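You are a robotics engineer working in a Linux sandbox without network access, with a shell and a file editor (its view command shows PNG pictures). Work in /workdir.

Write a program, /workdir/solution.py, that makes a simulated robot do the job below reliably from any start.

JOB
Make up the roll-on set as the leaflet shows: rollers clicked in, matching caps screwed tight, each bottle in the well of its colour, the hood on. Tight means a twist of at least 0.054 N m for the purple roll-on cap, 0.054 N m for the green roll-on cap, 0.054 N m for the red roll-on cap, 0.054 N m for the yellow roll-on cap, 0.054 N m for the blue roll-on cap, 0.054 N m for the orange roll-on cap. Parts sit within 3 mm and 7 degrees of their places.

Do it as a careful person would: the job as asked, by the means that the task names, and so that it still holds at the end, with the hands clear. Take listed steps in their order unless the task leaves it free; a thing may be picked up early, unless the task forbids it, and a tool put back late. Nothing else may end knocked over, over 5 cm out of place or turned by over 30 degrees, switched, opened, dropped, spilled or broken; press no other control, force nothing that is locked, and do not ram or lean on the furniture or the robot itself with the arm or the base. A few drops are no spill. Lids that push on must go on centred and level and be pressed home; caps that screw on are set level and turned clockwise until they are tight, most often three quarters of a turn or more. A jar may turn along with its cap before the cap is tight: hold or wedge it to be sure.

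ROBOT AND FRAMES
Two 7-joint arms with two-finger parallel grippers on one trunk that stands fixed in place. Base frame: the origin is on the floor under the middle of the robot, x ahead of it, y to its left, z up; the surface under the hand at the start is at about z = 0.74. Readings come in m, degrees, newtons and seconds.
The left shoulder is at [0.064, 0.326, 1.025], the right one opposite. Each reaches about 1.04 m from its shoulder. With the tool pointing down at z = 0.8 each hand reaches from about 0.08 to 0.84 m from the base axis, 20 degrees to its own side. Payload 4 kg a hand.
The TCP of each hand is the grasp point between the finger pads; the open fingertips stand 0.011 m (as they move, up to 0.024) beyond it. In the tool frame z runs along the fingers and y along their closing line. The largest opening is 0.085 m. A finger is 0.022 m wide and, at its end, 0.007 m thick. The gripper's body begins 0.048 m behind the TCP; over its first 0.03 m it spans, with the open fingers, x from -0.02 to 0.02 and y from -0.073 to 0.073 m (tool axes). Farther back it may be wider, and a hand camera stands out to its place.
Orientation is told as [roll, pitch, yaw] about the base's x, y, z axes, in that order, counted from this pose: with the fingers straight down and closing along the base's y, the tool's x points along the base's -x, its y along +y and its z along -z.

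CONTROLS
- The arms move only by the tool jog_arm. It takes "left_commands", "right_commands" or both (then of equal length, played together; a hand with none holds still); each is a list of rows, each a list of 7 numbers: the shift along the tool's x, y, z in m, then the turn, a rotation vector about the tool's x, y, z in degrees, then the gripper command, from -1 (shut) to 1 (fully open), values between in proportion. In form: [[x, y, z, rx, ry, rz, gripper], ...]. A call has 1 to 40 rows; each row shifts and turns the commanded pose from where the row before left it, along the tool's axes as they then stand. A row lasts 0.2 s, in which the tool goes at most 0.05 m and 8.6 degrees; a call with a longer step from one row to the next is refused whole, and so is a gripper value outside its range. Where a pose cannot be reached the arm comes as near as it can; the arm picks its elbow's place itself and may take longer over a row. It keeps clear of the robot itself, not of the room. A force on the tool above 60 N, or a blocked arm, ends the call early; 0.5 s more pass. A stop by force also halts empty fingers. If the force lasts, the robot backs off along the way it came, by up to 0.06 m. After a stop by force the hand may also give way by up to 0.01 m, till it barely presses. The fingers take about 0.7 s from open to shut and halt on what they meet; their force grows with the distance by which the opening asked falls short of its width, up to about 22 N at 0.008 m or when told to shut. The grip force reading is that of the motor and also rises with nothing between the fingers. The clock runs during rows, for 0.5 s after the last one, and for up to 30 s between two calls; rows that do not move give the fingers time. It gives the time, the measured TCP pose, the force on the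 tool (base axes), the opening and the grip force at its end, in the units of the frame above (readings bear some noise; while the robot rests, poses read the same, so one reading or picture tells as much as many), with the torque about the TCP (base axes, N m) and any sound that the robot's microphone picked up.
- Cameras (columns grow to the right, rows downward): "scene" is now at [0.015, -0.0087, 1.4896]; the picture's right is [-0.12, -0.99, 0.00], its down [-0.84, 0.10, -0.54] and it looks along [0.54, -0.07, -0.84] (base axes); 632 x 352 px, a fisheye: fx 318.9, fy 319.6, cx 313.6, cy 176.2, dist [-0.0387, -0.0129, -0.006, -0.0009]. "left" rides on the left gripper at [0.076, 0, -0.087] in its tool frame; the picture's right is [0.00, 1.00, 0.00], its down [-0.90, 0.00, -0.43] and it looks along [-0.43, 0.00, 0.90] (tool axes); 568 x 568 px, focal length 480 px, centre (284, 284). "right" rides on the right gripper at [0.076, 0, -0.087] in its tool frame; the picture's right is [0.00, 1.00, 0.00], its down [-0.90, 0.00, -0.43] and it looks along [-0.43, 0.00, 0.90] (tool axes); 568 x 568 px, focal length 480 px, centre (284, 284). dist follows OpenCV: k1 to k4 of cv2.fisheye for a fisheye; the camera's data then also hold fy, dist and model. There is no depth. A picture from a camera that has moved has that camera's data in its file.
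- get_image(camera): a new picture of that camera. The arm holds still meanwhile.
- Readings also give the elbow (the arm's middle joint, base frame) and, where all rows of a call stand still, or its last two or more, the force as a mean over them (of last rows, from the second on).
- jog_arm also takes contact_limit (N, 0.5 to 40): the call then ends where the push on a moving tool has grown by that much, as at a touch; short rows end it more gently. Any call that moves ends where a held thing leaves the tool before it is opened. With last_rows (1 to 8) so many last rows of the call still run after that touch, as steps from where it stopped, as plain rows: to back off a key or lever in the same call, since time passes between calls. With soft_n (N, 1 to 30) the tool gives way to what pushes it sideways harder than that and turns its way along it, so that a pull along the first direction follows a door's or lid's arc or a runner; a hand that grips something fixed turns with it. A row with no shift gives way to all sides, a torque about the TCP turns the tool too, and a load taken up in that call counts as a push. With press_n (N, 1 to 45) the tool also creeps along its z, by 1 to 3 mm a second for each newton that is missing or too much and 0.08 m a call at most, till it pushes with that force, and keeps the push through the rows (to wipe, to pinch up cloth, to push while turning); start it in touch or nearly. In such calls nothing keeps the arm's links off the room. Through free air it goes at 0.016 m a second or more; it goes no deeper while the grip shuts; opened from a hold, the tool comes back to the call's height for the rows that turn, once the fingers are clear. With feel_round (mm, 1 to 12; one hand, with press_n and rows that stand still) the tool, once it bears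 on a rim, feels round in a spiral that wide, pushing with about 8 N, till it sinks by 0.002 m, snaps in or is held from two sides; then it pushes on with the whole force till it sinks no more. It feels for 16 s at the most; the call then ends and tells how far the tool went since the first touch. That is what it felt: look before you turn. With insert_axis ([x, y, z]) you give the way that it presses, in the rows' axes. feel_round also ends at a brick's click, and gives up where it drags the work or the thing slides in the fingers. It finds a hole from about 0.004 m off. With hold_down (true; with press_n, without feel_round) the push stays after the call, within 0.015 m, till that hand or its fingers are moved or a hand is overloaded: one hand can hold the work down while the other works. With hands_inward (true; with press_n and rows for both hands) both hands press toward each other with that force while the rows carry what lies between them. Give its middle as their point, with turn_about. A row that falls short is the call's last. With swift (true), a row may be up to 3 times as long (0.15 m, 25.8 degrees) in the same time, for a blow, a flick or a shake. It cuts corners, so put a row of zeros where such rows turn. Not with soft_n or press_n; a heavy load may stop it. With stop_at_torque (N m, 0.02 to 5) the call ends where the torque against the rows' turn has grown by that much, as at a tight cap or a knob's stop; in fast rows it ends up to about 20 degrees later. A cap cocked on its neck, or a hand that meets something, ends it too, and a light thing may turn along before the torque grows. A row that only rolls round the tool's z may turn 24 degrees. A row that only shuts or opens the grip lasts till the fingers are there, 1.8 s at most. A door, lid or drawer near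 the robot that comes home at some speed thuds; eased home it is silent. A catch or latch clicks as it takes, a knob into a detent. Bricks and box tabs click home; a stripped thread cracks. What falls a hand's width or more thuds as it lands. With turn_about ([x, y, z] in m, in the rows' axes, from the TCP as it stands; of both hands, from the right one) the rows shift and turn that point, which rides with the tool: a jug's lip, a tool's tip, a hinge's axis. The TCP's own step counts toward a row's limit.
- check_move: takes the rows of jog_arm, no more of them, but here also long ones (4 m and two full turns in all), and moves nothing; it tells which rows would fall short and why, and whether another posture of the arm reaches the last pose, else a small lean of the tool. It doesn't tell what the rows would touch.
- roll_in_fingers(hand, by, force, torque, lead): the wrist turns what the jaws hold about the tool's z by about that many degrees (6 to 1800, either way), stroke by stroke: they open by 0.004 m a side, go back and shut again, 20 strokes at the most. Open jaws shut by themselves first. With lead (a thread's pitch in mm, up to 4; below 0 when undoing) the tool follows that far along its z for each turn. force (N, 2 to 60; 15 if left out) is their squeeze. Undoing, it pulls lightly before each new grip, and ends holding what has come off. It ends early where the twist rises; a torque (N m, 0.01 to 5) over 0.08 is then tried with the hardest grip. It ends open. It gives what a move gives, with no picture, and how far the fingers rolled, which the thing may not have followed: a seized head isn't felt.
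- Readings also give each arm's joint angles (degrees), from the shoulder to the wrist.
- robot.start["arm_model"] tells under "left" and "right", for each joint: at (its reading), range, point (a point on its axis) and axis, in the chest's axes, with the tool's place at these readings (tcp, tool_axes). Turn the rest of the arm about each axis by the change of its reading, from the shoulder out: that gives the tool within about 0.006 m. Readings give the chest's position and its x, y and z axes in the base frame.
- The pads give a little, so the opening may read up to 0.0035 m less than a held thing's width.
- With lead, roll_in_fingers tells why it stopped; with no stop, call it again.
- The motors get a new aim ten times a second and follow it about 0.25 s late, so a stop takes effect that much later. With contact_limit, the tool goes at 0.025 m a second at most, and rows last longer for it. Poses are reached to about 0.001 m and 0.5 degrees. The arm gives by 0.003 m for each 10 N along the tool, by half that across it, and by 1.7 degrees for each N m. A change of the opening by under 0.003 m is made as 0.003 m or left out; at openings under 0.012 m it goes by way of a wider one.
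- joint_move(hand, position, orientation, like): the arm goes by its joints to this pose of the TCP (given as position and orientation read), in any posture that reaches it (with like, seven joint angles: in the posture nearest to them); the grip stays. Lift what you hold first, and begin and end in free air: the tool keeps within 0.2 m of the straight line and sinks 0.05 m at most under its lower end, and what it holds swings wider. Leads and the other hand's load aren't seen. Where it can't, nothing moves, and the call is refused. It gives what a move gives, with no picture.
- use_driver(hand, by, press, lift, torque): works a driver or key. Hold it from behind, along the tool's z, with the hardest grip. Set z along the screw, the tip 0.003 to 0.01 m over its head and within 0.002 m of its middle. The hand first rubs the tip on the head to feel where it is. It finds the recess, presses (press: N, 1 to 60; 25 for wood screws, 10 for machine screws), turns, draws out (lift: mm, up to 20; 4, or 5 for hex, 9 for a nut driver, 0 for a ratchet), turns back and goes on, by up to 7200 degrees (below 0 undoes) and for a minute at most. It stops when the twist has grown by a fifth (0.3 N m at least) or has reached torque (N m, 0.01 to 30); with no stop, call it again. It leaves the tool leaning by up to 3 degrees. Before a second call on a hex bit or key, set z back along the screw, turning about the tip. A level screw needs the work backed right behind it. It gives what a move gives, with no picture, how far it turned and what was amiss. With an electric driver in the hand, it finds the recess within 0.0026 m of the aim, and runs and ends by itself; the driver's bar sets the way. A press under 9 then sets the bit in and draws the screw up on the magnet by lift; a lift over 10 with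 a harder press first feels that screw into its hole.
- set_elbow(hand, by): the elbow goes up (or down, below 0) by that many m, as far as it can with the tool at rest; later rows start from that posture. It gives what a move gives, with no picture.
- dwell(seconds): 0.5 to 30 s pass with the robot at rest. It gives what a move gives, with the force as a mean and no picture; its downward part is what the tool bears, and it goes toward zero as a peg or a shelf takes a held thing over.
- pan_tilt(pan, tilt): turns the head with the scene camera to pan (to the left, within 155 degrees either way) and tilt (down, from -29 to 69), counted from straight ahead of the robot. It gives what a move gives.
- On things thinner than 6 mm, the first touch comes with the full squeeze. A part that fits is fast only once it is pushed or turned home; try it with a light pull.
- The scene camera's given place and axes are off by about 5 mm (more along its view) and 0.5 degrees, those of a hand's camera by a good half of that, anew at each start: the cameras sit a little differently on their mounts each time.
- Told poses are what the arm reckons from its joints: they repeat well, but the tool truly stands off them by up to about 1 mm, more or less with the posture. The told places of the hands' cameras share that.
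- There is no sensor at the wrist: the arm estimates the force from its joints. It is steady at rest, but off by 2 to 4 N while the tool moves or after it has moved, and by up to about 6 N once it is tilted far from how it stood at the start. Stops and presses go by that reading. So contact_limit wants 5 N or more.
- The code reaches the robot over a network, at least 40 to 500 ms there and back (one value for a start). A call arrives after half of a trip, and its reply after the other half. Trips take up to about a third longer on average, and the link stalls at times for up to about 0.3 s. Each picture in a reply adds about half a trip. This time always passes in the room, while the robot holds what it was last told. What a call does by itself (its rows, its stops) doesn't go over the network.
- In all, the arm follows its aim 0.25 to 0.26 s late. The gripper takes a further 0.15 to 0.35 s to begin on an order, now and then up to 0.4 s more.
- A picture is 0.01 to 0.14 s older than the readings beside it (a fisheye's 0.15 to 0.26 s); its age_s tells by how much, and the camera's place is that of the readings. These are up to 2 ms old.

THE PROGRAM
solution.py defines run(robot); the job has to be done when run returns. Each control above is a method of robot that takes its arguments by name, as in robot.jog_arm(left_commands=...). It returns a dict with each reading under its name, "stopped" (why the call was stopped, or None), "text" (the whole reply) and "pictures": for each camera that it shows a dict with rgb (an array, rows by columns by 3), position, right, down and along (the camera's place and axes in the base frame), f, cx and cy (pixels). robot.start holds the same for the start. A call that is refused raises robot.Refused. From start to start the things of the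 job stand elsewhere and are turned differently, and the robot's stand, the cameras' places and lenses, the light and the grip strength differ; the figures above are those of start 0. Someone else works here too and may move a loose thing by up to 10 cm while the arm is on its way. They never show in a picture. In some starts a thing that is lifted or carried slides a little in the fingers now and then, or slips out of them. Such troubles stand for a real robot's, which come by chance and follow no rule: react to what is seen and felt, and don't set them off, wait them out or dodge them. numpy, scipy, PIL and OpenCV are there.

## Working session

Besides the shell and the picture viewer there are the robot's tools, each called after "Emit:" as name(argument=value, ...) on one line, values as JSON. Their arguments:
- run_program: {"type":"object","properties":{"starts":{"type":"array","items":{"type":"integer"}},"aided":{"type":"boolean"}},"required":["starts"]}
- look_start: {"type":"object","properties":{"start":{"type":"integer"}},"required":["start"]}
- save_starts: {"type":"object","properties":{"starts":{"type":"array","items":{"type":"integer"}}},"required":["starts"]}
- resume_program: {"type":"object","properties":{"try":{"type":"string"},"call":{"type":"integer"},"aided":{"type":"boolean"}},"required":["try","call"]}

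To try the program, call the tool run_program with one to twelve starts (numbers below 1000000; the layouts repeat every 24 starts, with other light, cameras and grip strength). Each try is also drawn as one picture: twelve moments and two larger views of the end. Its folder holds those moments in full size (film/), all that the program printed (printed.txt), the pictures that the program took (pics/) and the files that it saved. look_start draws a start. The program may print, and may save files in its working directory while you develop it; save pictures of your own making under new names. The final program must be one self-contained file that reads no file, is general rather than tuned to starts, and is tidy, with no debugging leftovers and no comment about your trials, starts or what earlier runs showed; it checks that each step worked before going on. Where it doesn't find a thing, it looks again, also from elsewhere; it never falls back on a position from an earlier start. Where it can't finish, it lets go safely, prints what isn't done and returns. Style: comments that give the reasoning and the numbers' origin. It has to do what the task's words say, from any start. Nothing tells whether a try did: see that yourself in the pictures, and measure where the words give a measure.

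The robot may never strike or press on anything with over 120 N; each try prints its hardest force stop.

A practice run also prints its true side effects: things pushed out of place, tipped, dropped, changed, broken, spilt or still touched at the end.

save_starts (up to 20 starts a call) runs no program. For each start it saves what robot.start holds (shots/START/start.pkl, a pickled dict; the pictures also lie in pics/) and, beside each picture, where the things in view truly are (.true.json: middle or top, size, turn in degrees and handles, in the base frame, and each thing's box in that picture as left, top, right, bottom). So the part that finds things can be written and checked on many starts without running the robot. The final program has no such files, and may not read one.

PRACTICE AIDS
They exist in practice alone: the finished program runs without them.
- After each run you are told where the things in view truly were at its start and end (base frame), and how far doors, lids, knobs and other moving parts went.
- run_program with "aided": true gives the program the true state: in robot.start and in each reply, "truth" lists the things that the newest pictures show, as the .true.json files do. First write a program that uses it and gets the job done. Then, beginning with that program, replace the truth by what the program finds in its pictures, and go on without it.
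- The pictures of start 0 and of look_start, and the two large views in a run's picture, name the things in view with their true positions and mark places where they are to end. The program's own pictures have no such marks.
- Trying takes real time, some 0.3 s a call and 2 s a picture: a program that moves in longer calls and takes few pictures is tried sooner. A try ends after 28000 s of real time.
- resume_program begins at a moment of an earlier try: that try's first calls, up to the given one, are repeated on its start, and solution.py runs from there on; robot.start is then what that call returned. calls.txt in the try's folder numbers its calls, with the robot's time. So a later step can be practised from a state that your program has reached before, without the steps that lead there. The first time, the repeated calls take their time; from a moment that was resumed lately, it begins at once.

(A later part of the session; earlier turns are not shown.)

```bash
cd /workdir; ls; wc -l src/*.py tools/*.py; cat src/00_head.py src/10_geometry.py
```

```text
pics
runs
shots
solution.py
src
start0
tools
   41 src/00_head.py
  200 src/10_geometry.py
  101 src/20_room.py
  517 src/30_vision.py
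  241 src/40_arm.py
  114 src/50_plan.py
   81 tools/base.py
   49 tools/cal1.py
   52 tools/collect.py
   24 tools/dev.py
   24 tools/ik.py
   17 tools/kin.py
   27 tools/meas.py
   11 tools/mont.py
   50 tools/off.py
   19 tools/p1.py
   13 tools/p10.py
   18 tools/p11.py
   39 tools/p2.py
   28 tools/p3.py
   16 tools/p4.py
   22 tools/p5.py
    7 tools/p6.py
   10 tools/p7.py
   15 tools/p8.py
    6 tools/p9.py
   72 tools/vis0.py
 1814 total
"""Makes up the roll-on set in the leaflet's order: block, bottles, rollers, caps, hood.

Lengths are in m and angles in degrees. The sizes of the kit's parts were measured in
pictures and between the fingers; their places are always found with the hand cameras.
"""
import functools
import itertools
import math

import cv2
import numpy as np
from scipy import ndimage
from scipy.spatial.transform import Rotation

TABLE = 0.74
UP = np.array([0.0, 0.0, 1.0])

# Length, width and height of the kit's three boxes. The hood's height is without its knob.
PLINTH = (0.236, 0.060, 0.014)
BLOCK = (0.216, 0.038, 0.030)
HOOD = (0.224, 0.046, 0.090)
RECESS_DEPTH = 0.007
KNOB_RADIUS, KNOB_HEIGHT = 0.009, 0.018
WELL_STEPS = (np.arange(6) - 2.5) * 0.035
WELL_RADIUS, WELL_DEPTH = 0.0115, 0.020

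# Heights in the made-up set.
BLOCK_SEAT = TABLE + PLINTH[2] - RECESS_DEPTH
BLOCK_TOP = BLOCK_SEAT + BLOCK[2]
BOTTLE_SEAT = BLOCK_TOP - WELL_DEPTH
BOTTLE_HEIGHT = 0.062
NECK_TOP = BOTTLE_SEAT + BOTTLE_HEIGHT
HOOD_SEAT = TABLE + PLINTH[2]

COLOURS = ("purple", "green", "red", "yellow", "blue", "orange")


class Trouble(Exception):
    """A step did not work; the message says how."""


# ---------------------------------------------------------------- geometry

def turn(axis, degrees):
    return Rotation.from_euler(axis, degrees, degrees=True).as_matrix()


def wrap(degrees):
    return (degrees + 180) % 360 - 180


def level_way(heading):
    return np.array([math.cos(math.radians(heading)), math.sin(math.radians(heading)), 0.0])


def heading_of(vector):
    return math.degrees(math.atan2(vector[1], vector[0]))


class Pose:
    """A place and three axes (the columns of R)."""

    def __init__(self, p, R=np.eye(3)):
        self.p = np.array(p, float)
        self.R = R

    def __matmul__(self, other):
        return Pose(self.p + self.R @ other.p, self.R @ other.R)

    def __add__(self, shift):
        return Pose(self.p + shift, self.R)

    def inverse(self):
        return Pose(-self.R.T @ self.p, self.R.T)

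    def apply(self, points):
        return points @ self.R.T + self.p

    @property
    def yaw(self):
        return heading_of(self.R[:, 0])


def standing(x, y, z, yaw=0.0):
    return Pose([x, y, z], turn("z", yaw))


def lying(x, y, z, heading):
    """A round part on its side; its own z, which is up in the set, points along the heading."""
    return Pose([x, y, z], turn("z", heading) @ turn("y", 90))


def tool_axes(heading, tilt=0.0, roll=0.0):
    """Tilt 0 points down with the camera toward the heading; tilt 90 is level with the camera on top."""
    return turn("z", heading) @ turn("y", -tilt) @ np.diag([1.0, -1, -1]) @ turn("x", roll)


# The robot counts its angles from this pose of the tool.
TOOL_ZERO = np.diag([-1.0, 1, -1])
# A frame for the tool in which its closing line is upright: what slides between the pads moves level in it.
SLIDING = Pose([0, 0, 0], turn("x", 90))


def axes_from_angles(angles):
    return turn("xyz", angles) @ TOOL_ZERO


def angles_from_axes(R):
    """Roll, pitch and yaw; roll is worked out last, so a level tool (pitch 90) is no special case."""
    M = R @ TOOL_ZERO
    yaw = heading_of(M[:, 0])
    pitch = math.degrees(math.atan2(-M[2, 0], math.hypot(M[0, 0], M[1, 0])))
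    rest = (turn("z", yaw) @ turn("y", pitch)).T @ M
    return [math.degrees(math.atan2(rest[2, 1], rest[1, 1])), pitch, yaw]


def ring(radius, height=0.0, count=32):
    a = np.linspace(0, 2 * np.pi, count, endpoint=False)
    return np.c_[radius * np.cos(a), radius * np.sin(a), np.full(count, height)]


def lathe(*profile):
    """Points on a round solid, from (height, radius) pairs in mm."""
    return np.vstack([ring(r / 1000, h / 1000) for h, r in profile])


def lattice(xs, ys, zs, pitch):
    """Points that fill a box, its corners included."""
    ticks = [np.linspace(a, b, int(math.ceil(abs(b - a) / pitch)) + 1) for a, b in (xs, ys, zs)]
    return np.array(list(itertools.product(*ticks)))


def box_points(size, pitch=1.0):
    return lattice((-size[0] / 2, size[0] / 2), (-size[1] / 2, size[1] / 2), (0, size[2]), pitch)


class Chain:
    """An arm as shoulder, elbow and wrist. That is within a centimetre of the real one:
    enough to choose postures and to check paths."""

    def __init__(self, start, name):
        model = start["arm_model"][name]
        point, axis, tcp = np.array(model["point"]), np.array(model["axis"]), np.array(model["tcp"])
        self.shoulder = np.array(start["chest position"]) + [point[0, 0], point[0, 1], point[1, 2]]
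        links = np.array([UP, point[3] - point[1], point[5] - point[3], tcp - point[5]])
        self.upper, self.fore, self.hand = np.linalg.norm(links[1:], axis=1)
        self.sign = np.ones(7)
        self.sign[::2] = np.sign((links * axis[::2]).sum(1))
        self.limit = np.array(model["range"])[:, 1]
        # 3 mm short of straight leaves the elbow bent by 10 degrees.
        self.reach = self.upper + self.fore - 0.003

    def forward(self, joints):
        """Elbows, wrists, TCPs and tool axes for rows of joint angles."""
        a = np.atleast_2d(joints) * self.sign
        first = turn("ZY", a[:, :2])
        second = first @ turn("ZY", a[:, 2:4])
        third = second @ turn("ZYZ", a[:, 4:])
        elbow = self.shoulder + self.upper * first[:, :, 2]
        wrist = elbow + self.fore * second[:, :, 2]
        return elbow, wrist, wrist + self.hand * third[:, :, 2], third * [-1, -1, 1]

    def stretch(self, pose):
        return np.linalg.norm(pose.p - self.hand * pose.R[:, 2] - self.shoulder)

    def postures(self, pose):
        """All joint angles within range that give the pose, with the elbow above the arm's line."""
        span = self.stretch(pose)
        if not 0.27 < span < self.reach:
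            return np.zeros((0, 7))
        wrist = pose.p - self.hand * pose.R[:, 2]
        line = (wrist - self.shoulder) / span
        rise = UP - line * line[2]
        rise /= np.linalg.norm(rise)
        foot = (self.upper ** 2 - self.fore ** 2 + span ** 2) / (2 * span)
        swivel = np.radians(np.arange(-60, 61, 2.0))[:, None]
        elbow = self.shoulder + foot * line + math.sqrt(self.upper ** 2 - foot ** 2) * (
            np.cos(swivel) * rise + np.sin(swivel) * np.cross(line, rise))
        upper, fore = (elbow - self.shoulder) / self.upper, (wrist - elbow) / self.fore
        hinge = np.cross(upper, fore)
        hinge /= np.linalg.norm(hinge, axis=1)[:, None]
        a1 = np.arctan2(upper[:, 1], upper[:, 0])
        across = np.c_[-np.sin(a1), np.cos(a1), 0 * a1]
        a3 = np.arctan2((np.cross(across, hinge) * upper).sum(1), (across * hinge).sum(1))
        arm = np.c_[a1, np.arccos(upper[:, 2]), a3, np.arccos((upper * fore).sum(1))]
        M = np.stack([np.cross(hinge, fore), hinge, fore], 1) @ (pose.R * [-1, -1, 1])
        hand = np.c_[np.arctan2(M[:, 1, 2], M[:, 0, 2]), np.arccos(np.clip(M[:, 2, 2], -1, 1)),
                     np.arctan2(M[:, 2, 1], -M[:, 2, 0])]
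        flipped = hand * [1, -1, 1] + [np.pi, 0, np.pi]
        joints = wrap(np.degrees(np.r_[np.c_[arm, hand], np.c_[arm, flipped]]) * self.sign)
        return joints[(abs(joints) < self.limit - 4).all(1)]

    def strain(self, joints):
        """How awkward postures are: elbow swung out, forearm twisted, joints near their ends."""
        near_end = np.maximum(0, 18 - (self.limit - abs(joints)))
        return ((joints[..., 2] / 50) ** 2 + (joints[..., 4] / 80) ** 2 + (near_end ** 2).sum(-1) / 50
                + np.maximum(0, 25 - joints[..., 3]) ** 2 / 100)

    def posture(self, pose, near=None):
        """The easiest posture for the pose, or the one nearest to given angles; None if there is none."""
        joints = self.postures(pose)
        if not len(joints):
            return None
        cost = self.strain(joints) if near is None else ((joints - near) ** 2).sum(1)
        return joints[cost.argmin()]

    def within_reach(self, pose):
        """The pose, leaned toward the shoulder about the TCP as far as the reach asks for."""
        axis = np.cross(pose.R[:, 2], pose.p - self.shoulder)
        axis /= np.linalg.norm(axis)
        for lean in range(60):
            leaned = Pose(pose.p, Rotation.from_rotvec(axis * lean, degrees=True).as_matrix() @ pose.R)
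            if self.stretch(leaned) < self.reach - 0.002:
                break
        return leaned


def tip_length(opening):
    """How far the fingertips stand beyond the TCP: they swing on 57 mm links."""
    return 0.0103 + math.sqrt(0.0571 ** 2 - (opening / 2 - 0.0049) ** 2) - 0.043


def finger_boxes(opening):
    """(x, y, z) ranges, in tool axes, of the tip, root and links of both fingers."""
    tip, half = tip_length(opening), opening / 2
    boxes = [((-0.011, 0.011), (half, half + 0.008), (tip - 0.018, tip)),
             ((-0.0125, 0.0125), (half, half + 0.014), (tip - 0.04, tip - 0.018)),
             ((-0.019, 0.019), (half, half + 0.032), (tip - 0.065, tip - 0.04)),
             ((-0.02, 0.02), (0.0, max(0.064, half + 0.032)), (-0.09, -0.05))]
    return boxes + [(x, (-y[1], -y[0]), z) for x, y, z in boxes]


@functools.lru_cache(64)
def hand_points(opening):
    """The hand from fingertips to wrist joint, with the camera's housing."""
    fingers = [lattice(*box, 0.008 if box[2][1] > -0.005 else 0.016) for box in finger_boxes(opening)]
    body = [ring(0.04 if z > -0.14 else 0.047, z, 12) for z in np.arange(-0.085, -0.35, -0.03)]
    camera = lattice((0.045, 0.095), (-0.047, 0.047), (-0.12, -0.075), 0.025)
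    return np.vstack(fingers + body + [camera])
```

```bash
cd /workdir; cat src/20_room.py src/40_arm.py
```

```text
# ---------------------------------------------------------------- what stands on the table

# Round parts: radius, and the ends along their own z. A bottle's origin is its bottom,
# a roller's the shoulder that seats on the neck, a cap's its open end.
ROUND = {"bottle": (0.010, 0.0, BOTTLE_HEIGHT), "roller": (0.00665, -0.007, 0.012), "cap": (0.0098, 0.0, 0.025)}
BOXES = {"plinth": PLINTH, "block": BLOCK, "hood": HOOD}


class Thing:
    """A part of the set. A box has its origin in the middle of its bottom and x along its length."""

    def __init__(self, kind, pose, colour=None):
        self.kind, self.pose, self.colour = kind, pose, colour
        self.fitted = False

    def __str__(self):
        return f"{self.colour} {self.kind}" if self.colour else self.kind

    @property
    def middle(self):
        low, high = ROUND[self.kind][1:] if self.kind in ROUND else (0, BOXES[self.kind][2])
        return self.pose.p + self.pose.R[:, 2] * (low + high) / 2

    @property
    def lies(self):
        return abs(self.pose.R[2, 2]) < 0.5

    def points(self):
        """Its skin, in its own axes."""
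        if self.kind in BOXES:
            return box_points(BOXES[self.kind], 0.03)
        radius, low, high = ROUND[self.kind]
        return np.vstack([ring(radius, z, 8) for z in np.linspace(low, high, 4)])

    def distance(self, points):
        own = self.pose.inverse().apply(points)
        if self.kind in ROUND:
            radius, low, high = ROUND[self.kind]
            out = np.c_[np.hypot(own[:, 0], own[:, 1]) - radius, np.maximum(low - own[:, 2], own[:, 2] - high)]
        else:
            half = np.array(BOXES[self.kind]) / 2
            out = abs(own - half * UP) - half
        gap = np.linalg.norm(np.maximum(out, 0), axis=1) + np.minimum(out.max(1), 0)
        if self.kind == "hood":
            knob = np.linalg.norm(own - UP * (HOOD[2] + KNOB_HEIGHT / 2), axis=1) - KNOB_HEIGHT * 0.8
            gap = np.minimum(gap, knob)
        return gap


# The part of the table that is searched and mapped: x range, y range.
AREA = ((0.22, 0.96), (-0.66, 0.54))
VOXEL = 0.005


class Room:
    """The set's parts, and the distance to everything else: leaflets, holders, other kits."""

    def __init__(self):
        self.things = []
        self.foreign = None
        self.table = None

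    def all(self, kind, colour=None):
        return [t for t in self.things if t.kind == kind and colour in (None, t.colour)]

    def one(self, kind, colour=None):
        return next(iter(self.all(kind, colour)), None)

    def fitted(self, kind, colour=None):
        return next((t for t in self.all(kind, colour) if t.fitted), None)

    def move_set(self, motion):
        for thing in self.things:
            if thing.fitted:
                thing.pose = motion @ thing.pose

    def on_table(self, points):
        cells = (points[:, :2] - [AREA[0][0], AREA[1][0]]) / VOXEL
        return ndimage.map_coordinates(self.table, cells.T, order=0).all()

    def set_heights(self, heights):
        """Takes a map of the foreign things' heights over the table, one cell a voxel."""
        filled = heights[:, :, None] > (np.arange(80) + 0.5) * VOXEL
        self.foreign = ndimage.distance_transform_edt(~filled).astype(np.float32) * VOXEL - VOXEL / 2

    def clearance(self, points, skip=()):
        """The least distance from the points to anything but the table top and the things skipped."""
        least = 0.2
        if self.foreign is not None:
            cells = (points - [AREA[0][0], AREA[1][0], TABLE + VOXEL / 2]) / VOXEL
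            least = min(least, ndimage.map_coordinates(self.foreign, cells.T, order=1, mode="nearest").min())
        low = points[points[:, 2] < TABLE + 0.2]
        if len(low):
            corners = low.min(0), low.max(0)
            for thing in self.things:
                away = np.linalg.norm(thing.middle - np.clip(thing.middle, *corners))
                if thing not in skip and away - (0.04 if thing.kind in ROUND else 0.13) < least:
                    least = min(least, thing.distance(low).min())
        return least


# ---------------------------------------------------------------- the arms

FULL_OPENING = 0.085
# Room that a travelling hand leaves around itself: the arm's simple model is off by up to 16 mm.
TRAVEL_ROOM = 0.025
# It also stays above the height of a bottle, since someone may have moved one.
TRAVEL_FLOOR = TABLE + BOTTLE_HEIGHT + 0.012


class Dropped(Trouble):
    """The thing in the fingers has left them."""


class Link:
    """The robot, its latest readings and how many snaps it has heard."""

    def __init__(self, robot):
        self.robot = robot
        self.readings = robot.start
        self.snaps = 0

    def call(self, control, **arguments):
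        try:
            reply = getattr(self.robot, control)(**arguments)
        except self.robot.Refused as refusal:
            raise Trouble(f"{control} was refused: {refusal}")
        if "left_position" in reply:
            self.readings = reply
        self.snaps += any("heard" in line and ("snap" in line or "click" in line) for line in reply["text"].split("\n"))
        return reply


class Arm:
    def __init__(self, link, room, name):
        self.link, self.room, self.name = link, room, name
        self.side = 1 if name == "left" else -1
        self.chain = Chain(link.robot.start, name)
        self.order = self.width
        # The thing in the fingers, its pose in the tool's frame, and the opening when it was taken.
        self.load = None
        self.grasp = None
        self.held_width = 0.0
        picture = link.robot.start["pictures"][name]
        told = Pose(picture["position"], np.array([picture["right"], picture["down"], picture["along"]]).T)
        mount = self.pose.inverse() @ told
        self.camera = Camera(Pose(mount.p, Rotation.from_matrix(mount.R).as_matrix()), picture)

    def reading(self, name):
        return np.array(self.link.readings[f"{self.name}_{name}"], float)

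    @property
    def pose(self):
        return Pose(self.reading("position"), axes_from_angles(self.reading("orientation")))

    @property
    def joints(self):
        return self.reading("joint angles")

    @property
    def width(self):
        return float(self.reading("width"))

    def look(self, at_load=False):
        """A view of the room, without what the load hides; or one of the load, in the frame SLIDING."""
        picture = self.link.call("get_image", camera=self.name)["pictures"][self.name]
        if at_load:
            return View(picture["rgb"], self.camera, SLIDING, self.width)
        hides = self.load and self.load.kind != "hood"
        return View(picture["rgb"], self.camera, self.pose, self.width,
                    self.grasp.apply(self.load.points()) if hides else None)

    def run_rows(self, rows, **options):
        grip = min(1.0, 2 * self.order / FULL_OPENING - 1)
        rows = [[float(v) for v in row] + [grip] for row in rows]
        for first in range(0, len(rows), 40):
            reply = self.link.call("jog_arm", **{self.name + "_commands": rows[first:first + 40]}, **options)
            self.check_load()
            if reply["stopped"]:
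                break
        return reply

    def check_load(self):
        if self.load and self.width < self.held_width - 0.004:
            thing, self.load = self.load, None
            raise Dropped(f"the {thing} slipped out of the fingers")

    def open(self, width):
        if self.load:
            self.load.pose, self.load = self.pose @ self.grasp, None
        if width != self.order:
            self.order = width
            self.run_rows([[0] * 6])

    def shut(self):
        self.order = 0.0
        self.run_rows([[0] * 6])

    def jog(self, goal, step=0.03, **options):
        """A straight move. It is counted from the measured pose, so each one takes out the last one's error.
        The row at rest on its end makes the readings fit a picture taken after it."""
        here = self.pose
        shift = here.R.T @ (goal.p - here.p)
        spin = Rotation.from_matrix(here.R.T @ goal.R).as_rotvec(degrees=True)
        count = max(1, math.ceil(max(np.linalg.norm(shift) / step, np.linalg.norm(spin) / 6)))
        rows = [[*Rotation.from_rotvec(-spin * i / count, degrees=True).apply(shift / count), *spin / count]
                for i in range(count)]
        return self.run_rows(rows + [[0] * 6], **options)

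    def shift(self, by, **options):
        return self.jog(self.pose + by, **options)

    def creep(self, goal, way=-UP):
        """Arrives within about 0.4 mm: the joints stick by 1 mm, but alike in short steps along one way."""
        for short in (0.004, 0.002, 0.0):
            self.jog(goal + -short * way)

    def feel_along(self, goal, way, distance):
        """Comes to the goal along a way, ready to stop at a touch, and creeps the last millimetres."""
        self.jog(goal + -distance * way)
        for _ in range(2):
            if not self.jog(goal + -0.006 * way, step=0.005, contact_limit=8)["stopped"]:
                break
        if np.linalg.norm(self.pose.p - goal.p) > 0.009:
            self.jog(goal + -distance * way)
            raise Trouble(f"the {self.name} hand met something")
        self.creep(goal, way)

    def skin(self):
        points = hand_points(self.width)
        return np.vstack([points, self.grasp.apply(self.load.points())]) if self.load else points

    def room_at(self, pose):
        points = pose.apply(self.skin())
        return min(points[:, 2].min() - TABLE, self.room.clearance(points, [self.load]))

    def can_hover(self, pose, room=0.012):
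        return self.chain.posture(pose) is not None and self.room_at(pose) > room

    def leg_is_clear(self, first, last, skin):
        """Whether turning all joints evenly from one posture to another keeps clear and near the straight line."""
        share = np.linspace(0, 1, int(abs(last - first).max() / 3) + 2)[:, None]
        elbow, wrist, tcp, axes = self.chain.forward(first + share * (last - first))
        off_line = tcp - (tcp[0] + share * (tcp[-1] - tcp[0]))
        if np.linalg.norm(off_line, axis=1).max() > 0.12 or tcp[:, 2].min() < min(tcp[0, 2], tcp[-1, 2]) - 0.03:
            return False
        points = (skin @ axes.transpose(0, 2, 1) + tcp[:, None]).reshape(-1, 3)
        return points[:, 2].min() > TRAVEL_FLOOR and self.room.clearance(points, [self.load]) > TRAVEL_ROOM

    def route(self, start, goal, height):
        """Poses and postures from above the start to above the goal, or None if the way is not clear."""
        ends = [self.chain.within_reach(pose + UP * max(0, height - pose.p[2])) for pose in (start, goal)]
        easy = self.chain.posture(goal)
        first, last = self.chain.posture(ends[0], self.joints), self.chain.posture(ends[1], easy)
        if first is None or last is None:
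            return None
        skin = self.skin()
        for count in (1, 2, 3, 5):
            stations = [(ends[0], first)]
            for share in np.arange(1, count + 1) / count:
                pose, joints = ends[1], last
                if share < 1:
                    # Turn as the joints would, but keep the TCP on the straight line.
                    between = first + share * (last - first)
                    pose = self.chain.within_reach(
                        Pose(ends[0].p + share * (ends[1].p - ends[0].p), self.chain.forward(between)[3][0]))
                    joints = self.chain.posture(pose, between)
                if joints is None or not self.leg_is_clear(stations[-1][1], joints, skin):
                    break
                stations.append((pose, joints))
            else:
                return stations
        return None

    def travel(self, goal):
        """Up, across and down. As low as is clear, so that a part which slips has not far to fall."""
        start = self.pose
        for height in TABLE + np.array([0.11, 0.14, 0.17, 0.2, 0.24, 0.28, 0.34]):
            stations = self.route(start, goal, height)
            if stations:
                break
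        else:
            raise Trouble(f"no clear way for the {self.name} hand")
        if height > start.p[2] + 0.002:
            self.jog(stations[0][0])
        for pose, joints in stations[1:]:
            self.link.call("joint_move", hand=self.name, position=[float(v) for v in pose.p],
                           orientation=angles_from_axes(pose.R), like=[float(v) for v in joints])
            self.check_load()
        self.jog(goal)
        if np.linalg.norm(self.pose.p - goal.p) > 0.008:
            raise Trouble(f"the {self.name} hand did not arrive")

    def step_over(self, goal):
        """A short move that keeps the posture: straight if that is clear, else as little higher as it takes."""
        start = self.pose
        least = min(0.008, self.room_at(start), self.room_at(goal)) - 0.001
        for height in min(start.p[2], goal.p[2]) + np.arange(0, 0.15, 0.015):
            first, last = (pose + UP * max(0, height - pose.p[2]) for pose in (start, goal))
            if all(self.room_at(Pose(p, goal.R)) > least for p in np.linspace(first.p, last.p, 12)):
                break
        else:
            raise Trouble(f"no clear way for the {self.name} hand")
        for pose in (first, last):
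            if min(np.linalg.norm(pose.p - end.p) for end in (start, goal)) > 0.001:
                self.jog(self.chain.within_reach(pose))
        self.jog(goal)

    def viewpoint(self, target, heading, tilt, distance):
        """The pose that has the target in the middle of the picture. At a tilt of 25 the camera looks straight down."""
        axes = tool_axes(heading, tilt)
        return Pose(target - axes @ self.camera.mount.apply(UP * distance), axes)

    def view_of(self, target, choices):
        """A view of the target from the first (heading, tilt, distance) that is free and within reach, or None."""
        for choice in choices:
            pose = self.viewpoint(target, *choice)
            if self.can_hover(pose, 0.02):
                self.travel(pose)
                return self.look()
        return None

    def view_pair(self, goal, across, apart=0.07):
        """Two views of what lies at the fingers in the goal pose, from a hand's width before it and from
        either side. They give depth too, and they share the arm's small errors with the move that follows."""
        for lift, middle in itertools.product((0.01, 0.03, 0.06, 0.09, 0.13), (0.0, -0.5, 0.5)):
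            hover = goal + (UP * lift - goal.R[:, 2] * 0.075)
            poses = [self.chain.within_reach(hover + across * apart * (middle + share)) for share in (-0.5, 0.5)]
            if all(self.can_hover(pose) for pose in poses):
                self.travel(poses[0])
                views = [self.look()]
                self.step_over(poses[1])
                return views + [self.look()]
        raise Trouble(f"the {self.name} hand has no room to look")

    def park(self):
        """High up on its own side, out of the other arm's way and out of its pictures."""
        rest = Pose([0.33, self.side * 0.47, TABLE + 0.3], tool_axes(self.side * 20, 15))
        if np.linalg.norm(self.pose.p - rest.p) > 0.02:
            self.travel(rest)
```

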